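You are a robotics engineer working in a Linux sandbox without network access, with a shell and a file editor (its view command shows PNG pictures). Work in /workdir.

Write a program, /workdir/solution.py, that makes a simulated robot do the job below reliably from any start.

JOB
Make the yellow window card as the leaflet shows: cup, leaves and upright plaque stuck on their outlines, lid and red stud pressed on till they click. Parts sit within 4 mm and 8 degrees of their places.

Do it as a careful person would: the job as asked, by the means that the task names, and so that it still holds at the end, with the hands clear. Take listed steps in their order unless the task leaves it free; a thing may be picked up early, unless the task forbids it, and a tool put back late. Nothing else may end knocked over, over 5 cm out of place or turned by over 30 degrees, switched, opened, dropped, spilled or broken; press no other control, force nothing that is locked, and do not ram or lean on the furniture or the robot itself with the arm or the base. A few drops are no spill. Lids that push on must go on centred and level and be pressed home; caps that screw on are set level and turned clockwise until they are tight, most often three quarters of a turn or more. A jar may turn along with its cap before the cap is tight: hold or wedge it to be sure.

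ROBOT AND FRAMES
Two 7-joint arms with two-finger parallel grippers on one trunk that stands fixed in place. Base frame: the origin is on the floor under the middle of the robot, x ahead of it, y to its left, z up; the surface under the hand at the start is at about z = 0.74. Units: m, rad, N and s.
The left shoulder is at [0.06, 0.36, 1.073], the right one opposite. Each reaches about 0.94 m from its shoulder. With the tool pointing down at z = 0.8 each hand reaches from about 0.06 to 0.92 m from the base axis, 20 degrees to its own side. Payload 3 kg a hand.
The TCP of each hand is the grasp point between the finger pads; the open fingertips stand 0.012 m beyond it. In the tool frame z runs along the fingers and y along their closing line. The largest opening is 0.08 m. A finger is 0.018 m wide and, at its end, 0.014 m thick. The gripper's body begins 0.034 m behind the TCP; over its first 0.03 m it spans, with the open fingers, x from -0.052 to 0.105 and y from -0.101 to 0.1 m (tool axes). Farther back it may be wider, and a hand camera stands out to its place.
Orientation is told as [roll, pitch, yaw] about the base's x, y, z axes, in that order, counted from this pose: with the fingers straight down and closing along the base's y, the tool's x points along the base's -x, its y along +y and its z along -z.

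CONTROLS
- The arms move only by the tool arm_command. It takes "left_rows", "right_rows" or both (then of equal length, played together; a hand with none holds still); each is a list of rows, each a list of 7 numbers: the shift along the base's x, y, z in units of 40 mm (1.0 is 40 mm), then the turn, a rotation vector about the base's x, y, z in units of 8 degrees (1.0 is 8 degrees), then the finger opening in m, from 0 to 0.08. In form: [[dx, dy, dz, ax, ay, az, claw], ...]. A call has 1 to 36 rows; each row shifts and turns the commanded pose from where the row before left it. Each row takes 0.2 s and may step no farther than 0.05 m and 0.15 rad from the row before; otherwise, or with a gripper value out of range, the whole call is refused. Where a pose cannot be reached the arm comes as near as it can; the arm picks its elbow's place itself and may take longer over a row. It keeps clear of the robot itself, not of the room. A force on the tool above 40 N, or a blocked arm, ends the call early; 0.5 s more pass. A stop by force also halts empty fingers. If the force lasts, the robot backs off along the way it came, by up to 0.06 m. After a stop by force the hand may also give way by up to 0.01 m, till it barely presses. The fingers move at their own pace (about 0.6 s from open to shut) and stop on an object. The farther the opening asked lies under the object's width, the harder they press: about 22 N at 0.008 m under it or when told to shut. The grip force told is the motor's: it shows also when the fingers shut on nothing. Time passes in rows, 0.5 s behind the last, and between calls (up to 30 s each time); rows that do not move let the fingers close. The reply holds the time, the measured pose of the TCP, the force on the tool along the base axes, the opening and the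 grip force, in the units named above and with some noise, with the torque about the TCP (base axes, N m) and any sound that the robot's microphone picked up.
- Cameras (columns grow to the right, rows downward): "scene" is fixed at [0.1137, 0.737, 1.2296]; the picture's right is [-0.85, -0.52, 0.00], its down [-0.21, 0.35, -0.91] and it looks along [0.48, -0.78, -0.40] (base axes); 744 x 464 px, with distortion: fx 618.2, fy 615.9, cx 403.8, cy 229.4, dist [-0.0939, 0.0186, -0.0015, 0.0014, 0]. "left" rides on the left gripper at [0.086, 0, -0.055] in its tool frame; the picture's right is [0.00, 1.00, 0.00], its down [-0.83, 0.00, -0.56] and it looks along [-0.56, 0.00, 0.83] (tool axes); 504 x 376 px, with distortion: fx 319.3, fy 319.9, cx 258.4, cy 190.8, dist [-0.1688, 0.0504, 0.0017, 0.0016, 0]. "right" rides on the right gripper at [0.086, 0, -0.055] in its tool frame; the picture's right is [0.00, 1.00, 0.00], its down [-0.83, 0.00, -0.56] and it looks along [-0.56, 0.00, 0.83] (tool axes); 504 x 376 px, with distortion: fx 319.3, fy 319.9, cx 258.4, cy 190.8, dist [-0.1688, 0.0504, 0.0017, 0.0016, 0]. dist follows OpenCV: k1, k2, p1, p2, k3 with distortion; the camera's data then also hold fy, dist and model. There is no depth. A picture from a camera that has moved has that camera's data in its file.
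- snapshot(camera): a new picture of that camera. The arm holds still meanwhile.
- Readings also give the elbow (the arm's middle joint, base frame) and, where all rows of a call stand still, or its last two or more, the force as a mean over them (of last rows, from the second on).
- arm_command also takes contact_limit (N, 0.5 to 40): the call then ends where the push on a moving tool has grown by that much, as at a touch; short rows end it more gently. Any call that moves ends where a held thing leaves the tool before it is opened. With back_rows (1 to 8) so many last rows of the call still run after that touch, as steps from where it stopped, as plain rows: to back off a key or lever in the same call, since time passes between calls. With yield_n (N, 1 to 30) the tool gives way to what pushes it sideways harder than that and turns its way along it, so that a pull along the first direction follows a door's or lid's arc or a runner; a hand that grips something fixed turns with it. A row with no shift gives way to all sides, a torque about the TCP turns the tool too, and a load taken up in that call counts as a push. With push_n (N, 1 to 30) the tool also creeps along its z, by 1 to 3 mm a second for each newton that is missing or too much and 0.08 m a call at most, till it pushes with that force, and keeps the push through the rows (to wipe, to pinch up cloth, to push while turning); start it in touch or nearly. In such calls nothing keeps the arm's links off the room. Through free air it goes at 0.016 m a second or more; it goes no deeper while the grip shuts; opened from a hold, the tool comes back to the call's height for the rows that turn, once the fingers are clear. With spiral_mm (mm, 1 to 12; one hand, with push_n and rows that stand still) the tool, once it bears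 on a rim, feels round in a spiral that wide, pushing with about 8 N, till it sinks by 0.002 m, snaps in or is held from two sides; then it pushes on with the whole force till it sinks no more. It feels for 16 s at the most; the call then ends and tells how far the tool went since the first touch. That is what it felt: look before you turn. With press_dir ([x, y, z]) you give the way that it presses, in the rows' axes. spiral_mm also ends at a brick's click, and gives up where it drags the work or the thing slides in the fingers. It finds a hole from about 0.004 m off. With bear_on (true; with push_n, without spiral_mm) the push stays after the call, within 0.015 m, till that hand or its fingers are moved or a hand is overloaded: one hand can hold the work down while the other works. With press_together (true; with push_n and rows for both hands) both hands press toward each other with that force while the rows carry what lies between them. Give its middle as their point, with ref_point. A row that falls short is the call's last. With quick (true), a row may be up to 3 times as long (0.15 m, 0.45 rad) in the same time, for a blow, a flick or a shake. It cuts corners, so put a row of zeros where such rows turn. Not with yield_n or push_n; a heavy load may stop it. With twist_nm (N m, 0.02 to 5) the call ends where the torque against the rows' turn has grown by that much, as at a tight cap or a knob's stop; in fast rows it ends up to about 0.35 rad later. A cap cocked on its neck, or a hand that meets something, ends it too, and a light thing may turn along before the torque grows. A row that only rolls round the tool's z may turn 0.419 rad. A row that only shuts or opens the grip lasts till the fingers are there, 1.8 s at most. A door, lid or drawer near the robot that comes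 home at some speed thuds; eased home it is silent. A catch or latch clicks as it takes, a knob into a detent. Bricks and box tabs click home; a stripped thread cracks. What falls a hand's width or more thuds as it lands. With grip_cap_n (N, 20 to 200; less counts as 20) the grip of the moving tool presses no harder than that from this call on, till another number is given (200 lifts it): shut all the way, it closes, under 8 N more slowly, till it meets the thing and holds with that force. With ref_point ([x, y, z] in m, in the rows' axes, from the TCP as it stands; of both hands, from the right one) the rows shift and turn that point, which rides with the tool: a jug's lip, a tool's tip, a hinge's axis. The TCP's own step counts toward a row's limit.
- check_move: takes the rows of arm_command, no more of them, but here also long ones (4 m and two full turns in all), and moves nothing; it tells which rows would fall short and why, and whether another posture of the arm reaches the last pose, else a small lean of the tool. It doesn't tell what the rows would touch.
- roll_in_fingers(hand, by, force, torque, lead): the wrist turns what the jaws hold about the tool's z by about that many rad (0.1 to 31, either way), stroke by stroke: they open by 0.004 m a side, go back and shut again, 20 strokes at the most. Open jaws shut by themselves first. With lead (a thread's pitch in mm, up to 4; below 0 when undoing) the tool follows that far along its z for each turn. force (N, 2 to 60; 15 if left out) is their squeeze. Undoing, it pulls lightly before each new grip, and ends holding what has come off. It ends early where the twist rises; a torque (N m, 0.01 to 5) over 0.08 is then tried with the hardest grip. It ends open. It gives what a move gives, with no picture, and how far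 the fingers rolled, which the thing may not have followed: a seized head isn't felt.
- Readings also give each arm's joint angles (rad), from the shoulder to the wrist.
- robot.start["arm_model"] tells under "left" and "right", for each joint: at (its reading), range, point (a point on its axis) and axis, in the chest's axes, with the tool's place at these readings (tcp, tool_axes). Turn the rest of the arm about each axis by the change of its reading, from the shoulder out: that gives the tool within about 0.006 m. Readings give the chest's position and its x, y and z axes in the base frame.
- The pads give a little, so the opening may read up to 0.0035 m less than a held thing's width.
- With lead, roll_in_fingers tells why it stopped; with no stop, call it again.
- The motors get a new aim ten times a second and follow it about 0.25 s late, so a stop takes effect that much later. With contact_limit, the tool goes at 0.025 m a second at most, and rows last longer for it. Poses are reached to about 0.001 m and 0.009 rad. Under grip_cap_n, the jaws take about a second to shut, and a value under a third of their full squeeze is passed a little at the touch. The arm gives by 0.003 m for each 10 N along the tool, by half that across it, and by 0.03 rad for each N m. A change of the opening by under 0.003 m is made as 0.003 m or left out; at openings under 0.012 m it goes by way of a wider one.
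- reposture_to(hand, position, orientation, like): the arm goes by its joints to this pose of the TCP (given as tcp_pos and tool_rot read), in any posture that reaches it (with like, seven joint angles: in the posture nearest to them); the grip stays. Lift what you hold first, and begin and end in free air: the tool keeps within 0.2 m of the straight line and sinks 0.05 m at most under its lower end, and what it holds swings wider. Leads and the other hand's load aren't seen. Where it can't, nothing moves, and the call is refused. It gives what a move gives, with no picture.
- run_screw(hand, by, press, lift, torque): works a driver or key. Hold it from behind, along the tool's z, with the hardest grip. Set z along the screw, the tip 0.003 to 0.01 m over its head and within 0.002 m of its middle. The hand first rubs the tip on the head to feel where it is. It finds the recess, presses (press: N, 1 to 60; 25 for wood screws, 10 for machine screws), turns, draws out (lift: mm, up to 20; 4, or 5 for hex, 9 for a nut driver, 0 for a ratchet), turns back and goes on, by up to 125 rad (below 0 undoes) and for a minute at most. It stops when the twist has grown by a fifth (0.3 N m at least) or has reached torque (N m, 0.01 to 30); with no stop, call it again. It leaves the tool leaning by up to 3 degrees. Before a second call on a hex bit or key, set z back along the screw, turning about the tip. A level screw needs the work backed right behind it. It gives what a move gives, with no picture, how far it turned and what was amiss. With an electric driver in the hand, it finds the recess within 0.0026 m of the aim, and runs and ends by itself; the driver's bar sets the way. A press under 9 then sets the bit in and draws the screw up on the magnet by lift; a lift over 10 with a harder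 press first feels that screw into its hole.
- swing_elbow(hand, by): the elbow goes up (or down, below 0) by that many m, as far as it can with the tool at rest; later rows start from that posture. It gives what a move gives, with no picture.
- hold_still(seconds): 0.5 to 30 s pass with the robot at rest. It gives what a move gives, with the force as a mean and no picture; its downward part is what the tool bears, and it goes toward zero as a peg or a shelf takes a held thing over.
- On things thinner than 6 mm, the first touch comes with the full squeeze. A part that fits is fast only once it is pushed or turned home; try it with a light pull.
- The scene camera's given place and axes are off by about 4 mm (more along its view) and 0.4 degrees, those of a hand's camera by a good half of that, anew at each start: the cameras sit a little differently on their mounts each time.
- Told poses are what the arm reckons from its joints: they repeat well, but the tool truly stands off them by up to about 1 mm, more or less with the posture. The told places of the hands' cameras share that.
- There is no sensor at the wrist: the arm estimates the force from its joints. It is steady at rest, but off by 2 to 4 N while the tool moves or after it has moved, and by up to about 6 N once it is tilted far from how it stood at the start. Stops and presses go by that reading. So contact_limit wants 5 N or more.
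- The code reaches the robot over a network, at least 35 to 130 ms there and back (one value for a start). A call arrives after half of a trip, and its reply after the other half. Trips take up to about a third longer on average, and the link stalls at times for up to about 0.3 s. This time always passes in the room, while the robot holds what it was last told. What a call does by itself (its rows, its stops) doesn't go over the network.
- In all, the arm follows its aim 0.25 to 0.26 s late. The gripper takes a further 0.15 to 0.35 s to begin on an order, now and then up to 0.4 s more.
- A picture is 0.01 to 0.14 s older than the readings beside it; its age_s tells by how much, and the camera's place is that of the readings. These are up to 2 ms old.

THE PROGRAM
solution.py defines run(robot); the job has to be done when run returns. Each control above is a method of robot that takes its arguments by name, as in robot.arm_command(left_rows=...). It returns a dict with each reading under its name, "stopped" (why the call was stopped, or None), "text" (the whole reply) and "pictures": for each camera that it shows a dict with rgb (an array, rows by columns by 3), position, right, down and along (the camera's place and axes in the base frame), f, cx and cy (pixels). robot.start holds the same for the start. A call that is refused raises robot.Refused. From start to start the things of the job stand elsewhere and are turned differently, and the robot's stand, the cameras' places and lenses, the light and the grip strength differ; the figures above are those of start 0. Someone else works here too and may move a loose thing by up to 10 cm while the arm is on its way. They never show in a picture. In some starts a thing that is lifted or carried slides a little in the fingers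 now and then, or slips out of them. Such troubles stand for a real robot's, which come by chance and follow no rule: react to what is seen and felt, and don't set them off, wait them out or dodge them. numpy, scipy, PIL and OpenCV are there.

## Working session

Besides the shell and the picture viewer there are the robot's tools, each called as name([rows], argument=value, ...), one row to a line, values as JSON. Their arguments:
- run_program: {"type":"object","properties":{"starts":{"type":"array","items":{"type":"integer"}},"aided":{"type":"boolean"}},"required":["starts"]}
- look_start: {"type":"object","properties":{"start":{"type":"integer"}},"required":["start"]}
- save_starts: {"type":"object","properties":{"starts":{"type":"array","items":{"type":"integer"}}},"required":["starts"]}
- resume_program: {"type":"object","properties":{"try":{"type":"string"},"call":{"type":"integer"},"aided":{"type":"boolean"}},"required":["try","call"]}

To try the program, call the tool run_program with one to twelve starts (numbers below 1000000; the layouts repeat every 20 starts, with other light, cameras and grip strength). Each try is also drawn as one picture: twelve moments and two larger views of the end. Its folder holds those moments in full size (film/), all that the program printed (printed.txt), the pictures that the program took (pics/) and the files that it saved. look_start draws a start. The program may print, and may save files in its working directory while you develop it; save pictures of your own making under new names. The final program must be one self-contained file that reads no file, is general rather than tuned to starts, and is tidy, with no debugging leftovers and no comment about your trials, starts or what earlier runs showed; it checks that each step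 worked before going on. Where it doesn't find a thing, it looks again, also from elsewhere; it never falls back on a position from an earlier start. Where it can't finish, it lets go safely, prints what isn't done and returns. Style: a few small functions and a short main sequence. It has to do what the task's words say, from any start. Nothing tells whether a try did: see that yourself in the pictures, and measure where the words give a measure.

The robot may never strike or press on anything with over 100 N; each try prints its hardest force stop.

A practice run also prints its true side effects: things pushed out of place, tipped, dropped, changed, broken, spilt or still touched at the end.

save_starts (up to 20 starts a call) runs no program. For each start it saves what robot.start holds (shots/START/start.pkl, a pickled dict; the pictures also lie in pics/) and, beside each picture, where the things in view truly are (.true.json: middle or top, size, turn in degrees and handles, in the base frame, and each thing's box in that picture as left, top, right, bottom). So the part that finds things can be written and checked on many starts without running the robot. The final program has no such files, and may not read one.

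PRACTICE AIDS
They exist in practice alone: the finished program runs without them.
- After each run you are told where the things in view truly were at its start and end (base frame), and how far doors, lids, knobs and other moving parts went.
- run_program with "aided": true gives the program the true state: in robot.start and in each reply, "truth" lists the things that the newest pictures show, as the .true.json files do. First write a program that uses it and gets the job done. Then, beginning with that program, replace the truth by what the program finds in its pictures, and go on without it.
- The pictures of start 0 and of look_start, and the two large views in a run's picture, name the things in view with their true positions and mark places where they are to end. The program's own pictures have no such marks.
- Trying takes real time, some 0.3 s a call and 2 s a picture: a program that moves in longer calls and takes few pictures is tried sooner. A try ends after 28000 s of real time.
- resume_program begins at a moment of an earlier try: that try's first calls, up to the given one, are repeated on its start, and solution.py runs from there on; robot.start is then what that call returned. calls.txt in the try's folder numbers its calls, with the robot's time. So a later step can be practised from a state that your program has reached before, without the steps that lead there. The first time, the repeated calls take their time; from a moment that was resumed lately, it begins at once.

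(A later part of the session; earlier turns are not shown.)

```bash
cd /workdir && sed -n 420,820p solution.py
```

```text
        wrist = 1000 * np.hypot(arm @ goal[:3, 2], np.linalg.norm(arm @ goal[:3, :2]) - 0.088)
        twist = self.attitude(goal)[0] - np.degrees(np.arctan2(arm[1], arm[0])) + 45 * self.sign
        across = -1000 * self.sign * goal[1, 3]
        return np.maximum([wrist - 708, (wrist - 690) / 10, abs(twist) - 150, across - 170, across / 200], 0).sum()

    def send(self, rows, **options):
        """Plays the rows; tells whether they were stopped."""
        for first in range(0, len(rows), 36):
            part = [[*map(float, row), self.opening] for row in rows[first:first + 36]]
            self.read(self.robot.arm_command(**{self.side + '_rows': part}, **options))
            if self.stopped:
                return True
        return False

    def move(self, *path, step=0.035, **options):
        """Goes through the poses, step metres a row; tells whether it was stopped."""
        rows, start = [], self.pose
        for goal in path:
            shift, a, b = goal[:3, 3] - start[:3, 3], self.attitude(start), self.attitude(goal)
            count = int(max(np.linalg.norm(shift) / step, np.linalg.norm(b - a) / 7.5)) + 1
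            turns = [pose(0, 0, 0, *between)[:3, :3] for between in np.linspace(a, b, count + 1)]
            rows += [[*shift / count / 0.04, *Rotation.from_matrix(new @ old.T).as_rotvec(degrees=True) / 8]
                     for old, new in zip(turns, turns[1:])]
            start = goal
        return self.send(rows + [np.zeros(6)], **options)

    def parked(self):
        return gap(self.pose, self.home) < 0.01

    def raise_elbow(self):
        self.read(self.robot.swing_elbow(hand=self.side, by=0.3))

    def swing_to(self, goal):
        """Goes to an upright pose by the joints, so that the elbow ends on top however it has drifted."""
        with suppress(self.robot.Refused):
            self.read(self.robot.reposture_to(hand=self.side, position=goal[:3, 3].tolist(),
                                              orientation=[0, 0, 0], like=[0, 0.1, 0, 2.3, 0, 0.7, 0]))

    def touch(self, goal, force=6):
        """Eases toward the pose till it meets something; tells whether it did."""
        return self.move(goal, step=0.0016, contact_limit=force)

    def press(self, force, **options):
        self.send(np.zeros((8, 6)), push_n=force, press_dir=[0, 0, -1], **options)

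    def set_fingers(self, opening):
        self.opening = opening
        self.send(np.zeros((2, 6)), grip_cap_n=20 if self.kind == 'cup' else 200)

    def close_on(self, kind, grip):
        self.kind, self.grip, self.held = kind, grip, np.linalg.inv(grip.pose)
        self.set_fingers(0)

    def holds(self):
        """Whether the fingers still stand as wide as the thing that they took."""
        if self.kind and abs(self.width - self.grip.width) > 0.004:
            self.kind = None
        return self.kind is not None

    def lift(self, height):
        self.move(raised(self.pose, height), step=0.015)

    def take(self, kind, thing, grip, peel=False):
        """Comes down on the thing, grips, peels it off if glued and lifts; tells whether it holds it."""
        goal = thing @ grip.pose
        self.move(raised(goal, 0.02), step=0.01)
        if self.move(goal, step=0.005, contact_limit=8):
            if self.pose[2, 3] > goal[2, 3] + 0.0035:
                self.bumps += list(carry(goal, fingertips(grip)))
                self.lift(0.03)
                return False
            self.lift(0.001)
        self.close_on(kind, grip)
        if self.holds():
            tilted = [raised(self.pose, 0.008) @ pose(roll=12)] if peel else []
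            self.move(*tilted, raised(self.pose, LIFT), step=0.015)
        if not self.holds():
            self.release()
        return self.holds()

    def set_down(self, goal):
        """Comes down on the pose till the held thing or the fingers touch; tells whether they did."""
        self.move(raised(goal, 0.009), step=0.005)
        return self.touch(raised(goal, -0.009))

    def release(self):
        """Takes the load off and opens by stages, so that the pads do not drag the thing."""
        self.lift(0.001)
        self.kind = None
        for opening in np.minimum(self.width + np.array([0.0035, 0.012]), 0.08):
            self.set_fingers(float(opening))
        self.lift(0.04)


# ---------------------------------------------------------------- where things go and how they are gripped

RING, POST = pose(0, 0.030, 0.0013), pose(0.037, -0.020, 0.003)
LEAVES = pose(-0.016, -0.027, 0.0026, yaw=-35), pose(0.013, -0.033, 0.0026, yaw=35)
PLAQUE = pose(0, -0.060, 0.0026, yaw=90)
CUP_FLOOR, LID_SEAT = 0.003, 0.009
LID = raised(RING, LID_SEAT)
TOPS = {'cup': 0.0165, 'lid': 0.010, 'stud': 0.009, 'leaf': 0.005, 'plaque': 0.005}

# The width between the pads, the opening on the way down, the fingertips' height over the foot,
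# and the hand's pose in the frame of the thing.
Grip = namedtuple('Grip', 'width opening tips pose spare', defaults=(pose(), False))
GRIPS = {'cup': Grip(0.0475, 0.066, 0.003), 'lid': Grip(0.0545, 0.072, 0.002),
         'bead': Grip(0.015, 0.032, 0.004), 'stud': Grip(0.016, 0.032, 0.002),
         'leaf': Grip(0.012, 0.028, 0.0), 'plaque': Grip(0.055, 0.07, 0.0005)}
# A spare grip serves only to move a thing that is hemmed in to a free spot.
SPARE = {'leaf': [Grip(0.012, 0.02, 0.0, pose(x), True) for x in (0, -0.007, 0.007)]
         + [Grip(0.025, 0.036, 0.0, pose(0, y, yaw=90), True) for y in (0, -0.005, 0.005)],
         'plaque': [Grip(0.015, 0.026, 0.0005, pose(0, y, yaw=90), True) for y in (0, -0.02, 0.02)]}
# A leaf or plaque that is not face up has its y along it; one hand takes its ends, the other its sides.
BY_ENDS = {'leaf': Grip(0.025, 0.04, 0.001), 'plaque': Grip(0.055, 0.07, 0.001)}
BY_SIDES, BY_FACES = Grip(0.0135, 0.028, 0.001, pose(yaw=90)), Grip(0.005, 0.018, 0.003, pose(yaw=90), True)
AROUND = tuple(range(-180, 180, 10))
LEANS = 0, 8, 15, 24, -8, -15, -22, -30
# The underside of the gripper's body: the bar along the fingers' way and the one that bears the camera.
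BODY = (oblong(20, 100, 34)[:, 0, :3],
        edges([(52, 18, 36), (-101, 12, 43), (-101, -12, 43), (52, -18, 36), (52, 18, 36)])[:, 0, :3])


def gripping(grip, yaw, lean):
    """The grip turned and leaned so that the thing lies near the fingertips' low corner."""
    back = np.clip(0.00025 * lean, -0.005, 0.005)
    rise = (0.009 - abs(back)) * abs(np.sin(np.radians(lean)))
    return grip._replace(pose=grip.pose @ pose(0, 0, grip.tips + rise, yaw, lean) @ pose(back, 0, 0.012))


def alike(kind):
    """The turns that leave a thing as it is."""
    return {'leaf': (0, 180), 'plaque': (0,)}.get(kind, AROUND)


def fingertips(grip):
    return np.array([(0, side * (grip.opening / 2 + 0.007), -0.012) for side in (-1, 1)])


def hand_points(grip):
    """The outermost points of the open hand."""
    tips = [(x, y, -0.012) for x in (-0.009, 0, 0.009)
            for y in np.linspace(grip.width / 2 + 0.003, grip.opening / 2 + 0.014, 6)]
    finger = np.array(tips + [(0, grip.opening / 2 + 0.03, 0.015)])
    return np.vstack([finger, finger * [1, -1, 1], *BODY])


# ---------------------------------------------------------------- the bench

class Bench:
    """Both hands and what they have seen."""

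    def __init__(self, robot):
        self.left, self.right = self.hands = Hand(robot, 'left'), Hand(robot, 'right')
        self.things = {kind: [] for kind in GRIPS}
        self.board = self.card = self.rails = None
        self.card_kind, self.cup = 'card', RING

    # -- knowing where things are

    def survey(self, round_=0):
        """Pictures the whole board with the free hands, from other places in each round."""
        views = []
        for hand in (hand for hand in self.hands if not hand.busy):
            side = (0.21, 0.12, 0.3)[round_] * hand.sign
            hand.opening = hand.opening if hand.kind else 0.08
            for x, lean in ((0.70, -10), (0.55, -28)):
                self.travel(hand, pose(x + 0.03 * round_, side, 1.04 - 0.03 * round_, lean=lean))
                views.append(hand.look())
        if self.board is None:
            self.board = find_board(views)
        self.note(views, GRIPS)
        self.card = next(iter(find(views, self.card_kind, self.board)), self.card)
        if self.rails is None:
            self.rails = [(kind, raised(t, -TOPS[kind])) for kind in SPARE for t in self.things[kind]
                          if t[2, 3] > BOARD + 0.004]
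        return views

    def note(self, views, kinds):
        """Replaces what was known of these kinds by what the pictures show."""
        for kind in kinds:
            seen = find(views, kind, self.board, self.things[kind])
            unseen = [t for t in self.things[kind]
                      if nearest(seen, t, 0.015) is None and not any(view.shows(t) for view in views)]
            self.things[kind] = seen + unseen

    def forget(self, place, kinds):
        for kind in kinds:
            self.things[kind] = [t for t in self.things[kind] if gap(t, place) > 0.005]

    def loose(self, kind, place):
        """The things of this kind that are not in the cup or on another outline than the place."""
        taken, reach = ([RING], 0.028) if kind == 'bead' else ([p for p in LEAVES if p is not place], 0.007)
        return [thing for thing in self.things[kind]
                if kind not in ('bead', 'leaf') or nearest(taken, within(self.card, thing), reach) is None]

    def locate(self, kind, place=None):
        """A loose thing of this kind; looks for it and for the card where they are not known."""
        for round_ in range(TRIES + 1):
            if self.card is not None and self.loose(kind, place):
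                return self.loose(kind, place)[0]
            if round_ < TRIES:
                views = self.survey(round_ % 3)
                if kind in BY_ENDS:
                    self.turn_up(kind, views)
        raise Unfinished(f'no {kind} is in sight' if self.card is not None else 'the card is not in sight')

    def track_card(self, view):
        """Brings the card's pose up to date; tells whether it lies about where it did and fits best there."""
        card, share = measure(view, self.card_kind, self.card, self.board)
        rival = max((seen for _, seen in matches(view, self.card_kind, self.board)), default=0)
        if share > max(LOOKS[self.card_kind].share / 2, rival - 0.05) and gap(card, self.card) < 0.01:
            self.card = card
            return True
        return False

    def card_stays(self, hand):
        """Whether the card still lies on the board now that the hand has lifted something off it."""
        view, look = hand.look(), LOOKS[self.card_kind]
        lying, lifted = (fit([view], look, raised(self.card, by), (2, 2, 1, 1, 0.5, 0.5))[1] for by in (0, LIFT))
        return lying > lifted and self.track_card(view)

    def find_card(self, hand):
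        """Finds the card from above its last place, or else anywhere on the board."""
        for round_ in range(4):
            x, y = self.card[:2, 3]
            self.travel(hand, pose(min(x, 0.72), y, BOARD + 0.2, lean=-8))
            for card in find([hand.look()], self.card_kind, self.board)[:1]:
                self.card = card
                return
            if round_ < 3:
                self.survey(round_)
        raise Unfinished('the card is not in sight')

    # -- keeping clear

    def standing(self):
        """Kinds and poses of all that stands on the board; a rail counts as what first lay on it."""
        return self.rails + [(kind, thing) for kind, things in self.things.items() for thing in things]

    def free_spot(self, near, beside=(-0.12, 0.12)):
        """The bare spot of the board that is closest to a place, within a range of y from it."""
        ys = np.arange(*np.clip(near[1, 3] + beside, -0.3, 0.3), 0.02)
        others = [thing for _, thing in self.standing()]
        others += [self.card @ pose(u, v) for u in np.arange(-0.15, 0.06, 0.05) for v in (-0.075, 0, 0.075)
                   if u > -0.06 or self.card_kind == 'card']
        spots = [pose(x, y, BOARD) for x in np.arange(self.board[0, 0] + 0.03, 0.72, 0.02) for y in ys]
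        return min(spots, key=lambda spot: gap(spot, near) + 5 * max(0.07 - gap(spot, nearest(others, spot)), 0))

    def relief(self, but):
        """A function that gives the heights under points, with three margins, leaving out one place."""
        def cells(points):
            return np.rint((points - grid[0, 0])[:, :2] / 0.002).astype(np.int32)

        grid = plane((0.2, 1.1), (-0.7, 0.7), 0, 0.002)
        x, far = grid[..., 0], self.board[0, 1]
        height = np.where(over(self.board, grid), BOARD, TABLE)
        u, v, _ = np.moveaxis(carry(np.linalg.inv(self.card), grid), -1, 0)
        if self.card_kind == 'card':
            height = np.where((abs(u + 0.1) < 0.05) & (abs(v) < 0.075), BOARD - 0.22 * (u + 0.05), height)
        height = np.float32(np.maximum(height, TABLE + 1.7 * (x - max(far + 0.015, but[0, 3] + 0.02))))
        shapes = [carry(thing, LOOKS[kind].outline[:, 0, :3]) for kind, thing in self.standing()
                  if gap(thing, but) > 0.007]
        shapes += [carry(raised(hand.pose, 0.2), bar) for hand in self.hands if hand.busy for bar in BODY]
        for shape in sorted(shapes, key=lambda shape: shape[0, 2]):
            cv2.fillConvexPoly(height, cv2.convexHull(cells(shape)[:, ::-1].copy()), shape[0, 2])
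        layers = np.dstack([cv2.dilate(height, disc(size)) for size in (3, 5, 9)])
        return lambda points: layers[tuple(np.clip(cells(points), 0, np.array(height.shape) - 1).T)]

    def cost(self, hand, grip, goal, relief):
        """How awkward a hand pose is: out of reach, in the way of things, blocked before, or turned far."""
        points = carry(goal, hand_points(grip))
        crowding = np.maximum(relief(points) - points[:, 2:], 0).max(0) @ [4000, 1500, 500]
        for bump in hand.bumps:
            crowding += 3000 * max(0.015 - np.linalg.norm(carry(goal, fingertips(grip)) - bump, axis=1).min(), 0)
        yaw, lean, roll = hand.attitude(goal)
        return 5 * hand.strain(goal) + crowding + 0.02 * abs(yaw) + 0.25 * (abs(lean) + abs(roll)) + 25 * grip.spare

    def plan_grasp(self, hand, kind, thing, place, leans, rigid=False):
        """The cost of the grip that serves best both at the thing and at its place, and that grip."""
        here, there = self.relief(thing), self.relief(place)
        options = []
        for way, lean in product([GRIPS[kind], *SPARE.get(kind, ())], leans):
            grips = [gripping(way, yaw, lean) for yaw in ((0, 180) if kind in SPARE else AROUND)]
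            taking = np.array([self.cost(hand, way, thing @ grip.pose, here) for grip in grips])
            if not way.spare:
                placing = np.array([self.cost(hand, way, place @ grip.pose, there) for grip in grips])
            turning = [0.01 * np.abs(hand.attitude(thing @ g.pose) - hand.attitude(hand.pose)).sum() for g in grips]
            free = len(alike(kind)) > 1 and not rigid
            options += zip(taking + turning + (placing.min() if free else placing), grips)
        return min(options, key=lambda option: option[0])

    def handiest(self, thing, grips):
        """The hand and the grip that are least awkward at the thing."""
        relief = self.relief(thing)
        return min(product(self.hands, grips), key=lambda way: self.cost(*way, thing @ way[1].pose, relief))

    def other(self, hand):
        return self.right if hand is self.left else self.left

    def turning_place(self, hand, at):
        """The pose drawn in to where the hand turns freely: within reach, clear of the leaflet and a busy hand."""
        other, arm = self.other(hand), at[:2, 3] - hand.shoulder[:2]
        reach = 0.77 - 0.207 * np.linalg.norm(at[:2, 2])
        limits = (np.inf if self.board is None else self.board[0, 1] - 0.07,
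                  other.pose[1, 3] - 0.17 if other.busy else np.inf)
        drawn_in = hand.shoulder[:2] + arm * min(reach / np.linalg.norm(arm), 1)
        return pose(*np.minimum(drawn_in, limits) - at[:2, 3]) @ at

    def park(self, hand):
        if not hand.parked():
            self.cross(hand, hand.ready)
            hand.swing_to(hand.home)
            self.cross(hand, hand.home)

    def travel(self, hand, goal):
        """Goes to the pose; the other hand makes way unless it is busy."""
        if not self.other(hand).busy:
            self.park(self.other(hand))
        if hand.parked():
            hand.swing_to(hand.ready)
        self.cross(hand, goal)

    def cross(self, hand, goal):
        """Moves high over the board."""
        path = [raised(p, max(BOARD + CARRY + 0.015 - p[2, 3], 0)) for p in (hand.pose, goal)]
        if np.abs(hand.attitude(goal) - hand.attitude(hand.pose)).max() > 20:
            path[1:1] = [self.turning_place(hand, p) for p in path]
        for _ in range(3):
            if not hand.move(*path, goal) and np.linalg.norm((hand.pose - goal)[:3, 3]) < 0.004:
                return
            if hand.stopped:
                hand.lift(0.02)
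                hand.raise_elbow()
            path = []
        raise Unfinished(f'the {hand.side} hand cannot get where it has to go')

    # -- taking and setting down

    def pick(self, kind, place, leans=LEANS):
        """Takes up a loose thing of this kind, for a place on the card; gives the hand that holds it."""
        for attempt in range(1, 2 * TRIES):
            thing = self.locate(kind, place)
            goal = self.card @ place
            plans = {h: self.plan_grasp(h, kind, thing, goal, leans) for h in self.hands if not h.busy}
            hand = min(plans, key=lambda h: plans[h][0])
            if plans[hand][0] > 1000 / attempt:
                break
            hand.opening = plans[hand][1].opening
            self.travel(hand, raised(thing @ plans[hand][1].pose, HOVER))
            view = hand.look()
            self.note([view], GRIPS)
            thing = nearest(self.loose(kind, place), thing, 0.02)
            if thing is None:
                continue
            if self.grasp(hand, kind, thing, self.plan_grasp(hand, kind, thing, goal, leans)[1], view):
                self.left.bumps, self.right.bumps = [], []
                if not hand.grip.spare:
                    return hand
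                self.set_aside(hand, self.free_spot(thing))
        raise Unfinished(f'the {kind} cannot be picked up')

    def grasp(self, hand, kind, thing, grip, high_view):
        """Takes a last look from close by, grips and lifts; tells whether the hand holds the thing."""
        hand.opening = grip.opening
        self.travel(hand, raised(thing @ grip.pose, CLOSE))
        view = hand.look()
        self.note([view], [kind])
        close = nearest(self.things[kind], thing, 0.006)
        if close is None or close is thing:
            self.forget(thing, [kind])
            close = pinpoint([high_view, view], kind, thing)
        if close is None:
            return False
        if kind == 'leaf':
            close = max(close, close @ pose(yaw=180), key=lambda t: t[:3, 0] @ thing[:3, 0])
        glued = kind not in ('bead', 'stud') and (abs(within(self.card, close)[:2, 3]) < (0.05, 0.075)).all()
        if not hand.take(kind, close, grip, peel=glued):
            return False
        if glued and not self.card_stays(hand):
            hand.set_down(close @ grip.pose)
            hand.release()
            self.find_card(hand)
            return False
        if not LOOKS[kind].period:
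            hand.held = hand.held @ pose(yaw=angles(grip.pose)[0])
        self.forget(close, GRIPS)
        return True

    def set_aside(self, hand, spot):
        """Lays the held thing on a spot of the board and notes where it lies then."""
        kind, goal = hand.kind, spot @ self.plan_placing(hand, spot, AROUND) @ np.linalg.inv(hand.held)
        self.travel(hand, raised(goal, CLOSE))
        hand.set_down(goal)
        hand.release()
        hand.lift(0.035)
        self.note([hand.look()], [kind])

    def turn_up(self, kind, views):
        """Finds a leaf or plaque that shows its bare wood, makes sure from right above and turns it."""
        seen = partial(bare_wood, length=BY_ENDS[kind].width + 0.002, board=self.board, cup=self.card @ RING)
```

```bash
cd /workdir && sed -n 820,1232p solution.py
```

```text
        seen = partial(bare_wood, length=BY_ENDS[kind].width + 0.002, board=self.board, cup=self.card @ RING)
        above = [Grip(0, 0.08, 0, pose(yaw=yaw) @ pose(0.05, 0, 0.07, lean=-25)) for yaw in AROUND]
        for rough, _ in chain(*map(seen, views)):
            hand, grip = self.handiest(rough, above)
            hand.opening = grip.opening
            self.travel(hand, rough @ grip.pose)
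            for thing, width in seen(hand.look()):
                if gap(thing, rough) < 0.03:
                    return self.turn(kind, thing, on_edge=width < 0.009)

    def turn(self, kind, thing, on_edge):
        """Turns a thing over from hand to hand; one on its edge is laid down, or first moved clear."""
        ways = [BY_ENDS[kind]._replace(pose=pose(x), spare=not on_edge) for x in (0, -0.004, 0.004)]
        ways.append(BY_FACES if on_edge else BY_SIDES)
        hand, grip = self.handiest(thing, [gripping(*way) for way in product(ways, (0, 180), (0, -15))])
        hand.opening = grip.opening
        self.travel(hand, raised(thing @ grip.pose, CLOSE))
        if not hand.take(kind, thing, grip):
            return
        if not on_edge:
            hand = self.hand_over(hand, BY_SIDES if grip.spare else BY_ENDS[kind])
            thing = pose(0.55, 0.03 * hand.sign)
        elif not grip.spare:
            hand.held = pose(0, 0, -0.018, lean=40)
        if hand.holds():
            self.set_aside(hand, self.free_spot(thing))

    def hand_over(self, giver, way):
        """The hands meet tip to tip, level and crosswise; gives the one that has the thing then."""
        taker, meeting = self.other(giver), pose(max(self.board[0, 0] + 0.1, 0.58), 0.13, 0.92)
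        apart = {hand: meeting @ pose(y=0.15 * hand.sign) for hand in self.hands}
        self.travel(giver, raised(apart[giver], -0.1))
        giver.move(apart[giver], meeting @ pose(lean=45 * giver.sign, roll=-90 * giver.sign))
        if giver.holds():
            thing = giver.pose @ giver.held @ pose(z=TOPS[giver.kind], roll=180)
            grip = min((gripping(way, yaw, 0) for yaw in (0, 180)), key=lambda g: abs(angles(thing @ g.pose)[0]))
            taker.opening = grip.opening
            taker.move(apart[taker], thing @ grip.pose @ pose(z=0.05))
            taker.move(thing @ grip.pose, step=0.005, contact_limit=10)
            taker.close_on(giver.kind, grip)
        empty, keeper = (giver, taker) if taker.holds() else (taker, giver)
        empty.kind = None
        empty.set_fingers(0.08)
        for hand in empty, keeper:
            hand.move(hand.pose @ pose(z=0.05), apart[hand])
            hand.raise_elbow()
        return keeper

    def check_hold(self, hand, view):
        """Measures how the thing sits in the fingers; tells whether it is still there."""
        if not hand.holds():
            return False
        look, held = LOOKS[hand.kind], hand.pose @ hand.held
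        spread = (2, 1, 1.5, 4 if look.period else 0.1, 4, 1)
        fits = [fit([view], look, raised(held, -slid), spread, 0.004) for slid in (0, 0.003, 0.006)]
        thing, share = max(fits, key=lambda f: f[1] + 0.25 * (f is fits[0]))
        if share > 0.3:
            hand.held = within(hand.pose, thing)
        return True

    def plan_placing(self, hand, place, turns=None):
        """The turn of the place that is handiest for the held thing."""
        relief, grip = self.relief(place), np.linalg.inv(hand.held)
        return min((pose(yaw=yaw) for yaw in turns or alike(hand.kind)),
                   key=lambda turn: self.cost(hand, hand.grip, place @ turn @ grip, relief))

    def bring(self, hand, place, turns=None, aim=None):
        """Lines the held thing up over a place on the card; gives the hand's pose for setting it there.

        aim, given the picture from high above, may shift the place. Gives None if the thing is lost.
        """
        for _ in range(TRIES):
            turn = self.plan_placing(hand, self.card @ place, turns)
            for height in (HOVER if aim else CARRY, 0.015):
                self.travel(hand, raised(self.card @ place @ turn @ np.linalg.inv(hand.held), height))
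                view = hand.look()
                if not self.check_hold(hand, view):
                    return None
                if not self.track_card(view):
                    self.find_card(hand)
                    break
                if aim and height == HOVER:
                    place = aim(view)
            else:
                return self.card @ place @ turn @ np.linalg.inv(hand.held)
        raise Unfinished('the card cannot be made out from close by')

    def inspect(self, hand, kind, place):
        """Looks down on the card from over the hand; gives the things near the place, in its frame."""
        hand.lift(BOARD + 0.1 - hand.pose[2, 3])
        view = hand.look()
        if not self.track_card(view):
            self.find_card(hand)
            view = hand.look()
        self.note([view], [kind])
        place = self.card @ place
        if kind == 'bead':
            return beads_on(view, place)
        near = [place] + [thing for thing in self.things[kind] if gap(thing, place) < 0.02]
        fits = [settle(view, kind, thing, place[2, 3]) for thing in near]
        return [within(place, thing) for thing in distinct(fits, LOOKS[kind])]

    def press_on(self, hand, kind, place, force=10):
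        """Presses on a thing's top with the fingertips: shut, or as wide as the cup's rim."""
        yaw, lean, roll = angles(hand.pose)
        top = raised(self.card @ place, TOPS[kind])
        top = pose(*top[:3, 3], yaw, lean, roll) @ pose(np.clip(0.001 * lean, -0.009, 0.009), 0, 0.012)
        hand.opening = 0.036 if kind == 'cup' else 0.0
        self.travel(hand, raised(top, 0.015))
        felt = hand.set_down(top)
        if felt:
            hand.press(force)
        hand.lift(0.04)
        return felt


# ---------------------------------------------------------------- the steps

def sits(bench, hand, kind, place, limit):
    """Where the thing lies on the card, if that is within the limit of its place and not askew."""
    period = {'leaf': 180, 'plaque': 360}.get(kind)
    for off in bench.inspect(hand, kind, place):
        if gap(off, pose()) < limit and (not period or abs(wrap(angles(off)[0], 0, period)) < 5):
            return place @ pose(*off[:2, 3])


def fetch(bench, kind, place):
    """Picks the thing up. A leaf or plaque that is wedged on the card or hidden by it is tipped out first."""
    if kind not in SPARE:
        return bench.pick(kind, place)
    for hand in bench.right, bench.left:
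        with suppress(Unfinished):
            return bench.pick(kind, place, leans=(0,))
        carry_card(bench, pose(y=-0.12 * hand.sign) @ bench.card, tipper=hand)
        bench.survey()
    return bench.pick(kind, place, leans=(0,))


def stick_on(bench, kind, place, hand=None):
    """Sets a thing on its outline, unless the hand just left it there, and presses it fast."""
    for limit in np.linspace(0.0027, 0.0032, TRIES):
        if hand is None:
            hand = fetch(bench, kind, place)
            goal = bench.bring(hand, place)
            if goal is not None:
                hand.set_down(goal)
                hand.release()
            else:
                bench.things[kind] = []
        lies = sits(bench, hand, kind, place, limit)
        if lies is not None and bench.press_on(hand, kind, lies):
            if sits(bench, hand, kind, place, limit + 0.0005) is not None:
                return lies
        hand = None
    raise Unfinished(f'the {kind} does not sit on its outline')


def stick_cup(bench):
    bench.cup = stick_on(bench, 'cup', RING)


def next_spot(beads):
    """The spot at the cup's wall that leaves the most room between all three beads."""
    plans = combinations([pose(yaw=yaw) @ pose(0.012) for yaw in AROUND], 3 - len(beads))
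    return max(plans, key=lambda plan: min(gap(a, b) for a in plan for b in (*plan, *beads) if a is not b))[0]


def put_bead(bench, spot):
    """Lets a bead go below the rim, over a spot of the cup's floor; gives the hand that did."""
    place = spot @ pose(-0.004, 0, TOPS['cup'] - CUP_FLOOR - GRIPS['bead'].tips)
    hand = bench.pick('bead', place)
    goal = bench.bring(hand, place)
    if goal is not None:
        hand.set_down(goal)
        hand.move(pose(*0.004 * (bench.card @ spot)[:2, 0], 0.001) @ hand.pose, step=0.002)
        hand.release()
    return hand


def add_beads(bench, beads=()):
    """Puts beads in till three show on the cup's floor."""
    floor = raised(bench.cup, CUP_FLOOR)
    for _ in range(3 * TRIES):
        if len(beads) >= 3:
            return
        beads = bench.inspect(put_bead(bench, floor @ next_spot(beads)), 'bead', floor)
    raise Unfinished('the beads are not all in the cup')


def level_beads(bench):
    """Shuts the fingers along the cup's rim from four sides, which topples a bead that stands proud."""
    for yaw in 0, 90, 45, 135:
        rim = bench.card @ raised(bench.cup, TOPS['cup'] + 0.012)
        hand, grip = bench.handiest(rim, [Grip(0, 0.04, 0, pose(yaw=yaw + half)) for half in (0, 180)])
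        hand.opening = grip.opening
        bench.travel(hand, raised(rim @ grip.pose, 0.015))
        hand.set_down(rim @ grip.pose)
        hand.set_fingers(0)
        hand.release()
        beads = bench.inspect(hand, 'bead', raised(bench.cup, CUP_FLOOR))
    add_beads(bench, beads)


def fill_cup(bench):
    try:
        add_beads(bench)
    except Unfinished:  # a missing bead may lie on another one or on the rim
        level_beads(bench)


def close_cup(bench):
    """Sets the lid on the cup, lets go and presses on its middle till it clicks."""
    seat = raised(bench.cup, LID_SEAT)

    def over_cup(view):
        cup, share = fit([view], LOOKS['cup'], bench.card @ bench.cup, (3, 3, 1, 0.1, 0.5, 0.5))
        return pose(*within(bench.card, cup)[:2, 3], seat[2, 3]) if share > 0.5 else seat

    for attempt in range(TRIES + 1):
        hand = bench.pick('lid', seat)
        goal = bench.bring(hand, seat, aim=over_cup)
        if goal is None:
            continue
        hand.clicked = False
        hand.set_down(goal)
        hand.release()
        for off in bench.inspect(hand, 'lid', seat):
            if gap(off, pose()) < 0.005 and not hand.clicked:
                bench.press_on(hand, 'lid', seat @ pose(*off[:2, 3]), 25)
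        if hand.clicked:
            stick_on(bench, 'lid', LID, hand)
            return
        if attempt % 2:
            bench.set_aside(bench.pick('lid', seat), bench.free_spot(bench.card @ seat))
            level_beads(bench)
    raise Unfinished('the lid does not click')


def folding_place(bench):
    """Where both hands reach the card best, with its hinge to the left."""
    x, y = bench.board.mean(1)
    return pose(np.clip(0.62, x - 0.07, x + 0.04), np.clip(-0.03, y - 0.09, y + 0.05), BOARD, yaw=-90)


def ready_stud(bench, card):
    """Sees that the stud lies where the right hand gets it while the left one holds the card shut."""
    for _ in range(TRIES):
        stud = bench.locate('stud')
        (near, far), (right, _) = bench.board
        x, y = stud[:2, 3]
        if near < x < min(far - 0.02, 0.78) and right < y < card[1, 3] - 0.13:
            return
        spot = bench.free_spot(card, (-0.26, -0.15))
        bench.set_aside(bench.pick('stud', within(bench.card, spot)), spot)
    raise Unfinished('the stud cannot be put within reach')


def tip_out(hand):
    """Tilts the held card toward the hand's side, so that what lies loose on it slides off."""
    level = raised(hand.pose, 0.035)
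    about = pose(*level[:3, 3])
    tilts = [about @ pose(roll=-roll * hand.sign) @ within(about, level) for roll in range(0, 57, 4)]
    hand.move(*tilts)
    hand.move(*tilts[::-1])


def swing_card(bench, hand, grip, target):
    """Takes the lifted card to the target, turning it over the middle of the board."""
    goal = raised(target @ grip, LIFT)
    middle = pose(bench.board[0].mean() - 0.04, target[1, 3], goal[2, 3])
    hand.move(*(np.c_[p[:, :3], middle[:, 3]] for p in (hand.pose, goal)), goal, step=0.02)
    bench.card = hand.pose @ np.linalg.inv(grip)
    bench.card[2, 3] = BOARD


def carry_card(bench, target, tipper=None):
    """Carries the card by its lid to the target; a cup that comes off is stuck on again first."""
    hands, leans = ([tipper], (0,)) if tipper else (bench.hands, LEANS)
    for _ in range(TRIES):
        if gap(bench.card, target) < 0.02 and abs(angles(within(target, bench.card))[0]) < 8:
            return
        plans = {h: bench.plan_grasp(h, 'lid', bench.card @ LID, target @ LID, leans, True) for h in hands}
        hand = min(plans, key=lambda h: plans[h][0])
        grip, hand.opening = LID @ plans[hand][1].pose, GRIPS['lid'].opening
        bench.travel(hand, raised(bench.card @ grip, HOVER))
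        if not bench.track_card(hand.look()):
            bench.find_card(hand)
            continue
        if hand.take('lid', bench.card @ LID, plans[hand][1]):
            if not bench.card_stays(hand):
                if tipper:
                    tip_out(hand)
                swing_card(bench, hand, grip, target)
            if hand.holds():
                hand.set_down(bench.card @ grip)
            hand.release()
        bench.things['cup'] = bench.things['lid'] = bench.things['bead'] = []
        stick_on(bench, 'lid', LID, hand)
    raise Unfinished('the card cannot be moved')


def on_cover(card, radius, angle, lean):
    """The left hand's pose with its fingertips' edge on the cover, that far from the hinge."""
    return card @ pose(-0.05, -0.063, 0.0013, lean=-angle) @ pose(-radius, lean=angle + lean) @ pose(-0.009, 0, 0.012)


# The fingertips' way over the cover: distance from the hinge, the cover's angle and the hand's lean.
LIFTING = ((0.096, 9, 20), (0.095, 15, 25), (0.094, 22, 30), (0.092, 30, 35), (0.09, 45, 40),
           (0.088, 60, 45), (0.088, 75, 45), (0.088, 90, 45), (0.086, 100, 45))
FOLDING = (0.078, 110, 45), (0.064, 120, 40), (0.052, 130, 34), (0.042, 140, 27)
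SHUTTING = (0.042, 150, 22), (0.042, 160, 20)


def fold_cover(bench):
    """The right hand pins the back panel while the left one swings the cover over and keeps it down."""
    left, right = bench.hands
    bench.find_card(left)
    card = bench.card
    left.opening, right.opening = 0.0, 0.08
    under = on_cover(card, 0.112, 4.5, 18)
    bench.travel(left, raised(under, 0.02))
    left.move(under, step=0.01, contact_limit=6)
    left.busy = True
    pin = card @ pose(0.042, -0.054, 0.0013, 180, 17, 3) @ pose(0.009, 0.054, 0.012)
    bench.travel(right, raised(pin, 0.012))
    right.touch(raised(pin, -0.004), 5)
    right.press(15, bear_on=True)
    left.move(on_cover(card, 0.096, 5, 18), step=0.005)
    left.move(*(on_cover(card, *at) for at in LIFTING), step=0.012)
    left.move(*(on_cover(card, *at) for at in FOLDING), step=0.005)
    right.move(raised(right.pose, 0.008), step=0.002)  # only takes the load off
    way_out = [card @ pose(x, 0, z) @ within(card, right.pose) for x, z in ((0.005, 0.007), (0.085, 0.067))]
    if right.move(*way_out, step=0.02):
        right.move(*way_out, step=0.005)
    left.move(*(on_cover(card, *at) for at in SHUTTING), raised(on_cover(card, 0.042, 180, 20), 0.006), step=0.004)
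    bench.card_kind = 'shut card'


def is_shut(bench):
    """Whether the right hand sees the printed flower on its side of the window."""
    bench.travel(bench.right, raised(bench.card @ POST @ pose(yaw=180, lean=12), HOVER))
    view = bench.right.look()
    if not bench.track_card(view):
        return False
    petals = carry(bench.card @ RING, circle(37, 1)[None, np.arange(-7, 8), 0, :3])
    return np.mean(sample(view.tone['yellow'], view.pixels(petals)) < 0) > 0.6


def press_stud(bench):
    """The right hand presses the stud home, leaning away from the left one, which then lets go."""
    for _ in range(TRIES):
        ready_stud(bench, folding_place(bench))
        hand = bench.pick('stud', POST, (12,))
        hand.clicked = False
        goal = bench.bring(hand, POST, turns=(180,))
        if goal is not None:
            hand.set_down(raised(goal, 0.002))
            if hand.holds() and not hand.clicked:
                hand.move(raised(hand.pose, -0.02), step=0.002, contact_limit=25)
            hand.release()
        lies = sits(bench, hand, 'stud', POST, 0.004)
        if lies is not None and not hand.clicked:
            bench.press_on(hand, 'stud', lies, 30)
        if lies is not None and hand.clicked:
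            bench.left.lift(0.04)
            bench.left.busy = False
            return
    raise Unfinished('the stud does not click')


def shut_card(bench):
    """Brings the card to where both hands reach it and folds it; the left hand stays on the cover."""
    target = folding_place(bench)
    for _ in range(3):
        ready_stud(bench, target)
        carry_card(bench, target)
        fold_cover(bench)
        if is_shut(bench):
            return
        bench.left.lift(0.12)
        bench.left.busy, bench.card_kind = False, 'card'
        bench.find_card(bench.right)
    raise Unfinished('the cover does not fold shut')


STEPS = {'cup': stick_cup, 'beads': fill_cup, 'lid': close_cup, 'fold': shut_card, 'stud': press_stud,
         'first leaf': lambda bench: stick_on(bench, 'leaf', LEAVES[0]),
         'second leaf': lambda bench: stick_on(bench, 'leaf', LEAVES[1]),
         'plaque': lambda bench: stick_on(bench, 'plaque', PLAQUE)}


def clear_away(bench):
    """Sets down what a hand still holds and takes both hands back."""
    for hand in bench.hands[::-1]:
        if hand.holds():
            hand.move(raised(hand.pose, TABLE - hand.pose[2, 3]), step=0.004, contact_limit=6)
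            hand.release()
        hand.lift(0.03)
    for hand in bench.hands:
        bench.park(hand)


def run(robot):
    bench, to_do = Bench(robot), list(STEPS)
    try:
        for name, step in STEPS.items():
            step(bench)
            to_do.remove(name)
        print('The card is made.')
    except (Unfinished, robot.Refused) as trouble:
        print(f'Not done: {", ".join(to_do)} ({trouble}).')
    with suppress(Unfinished, robot.Refused):
        clear_away(bench)
```

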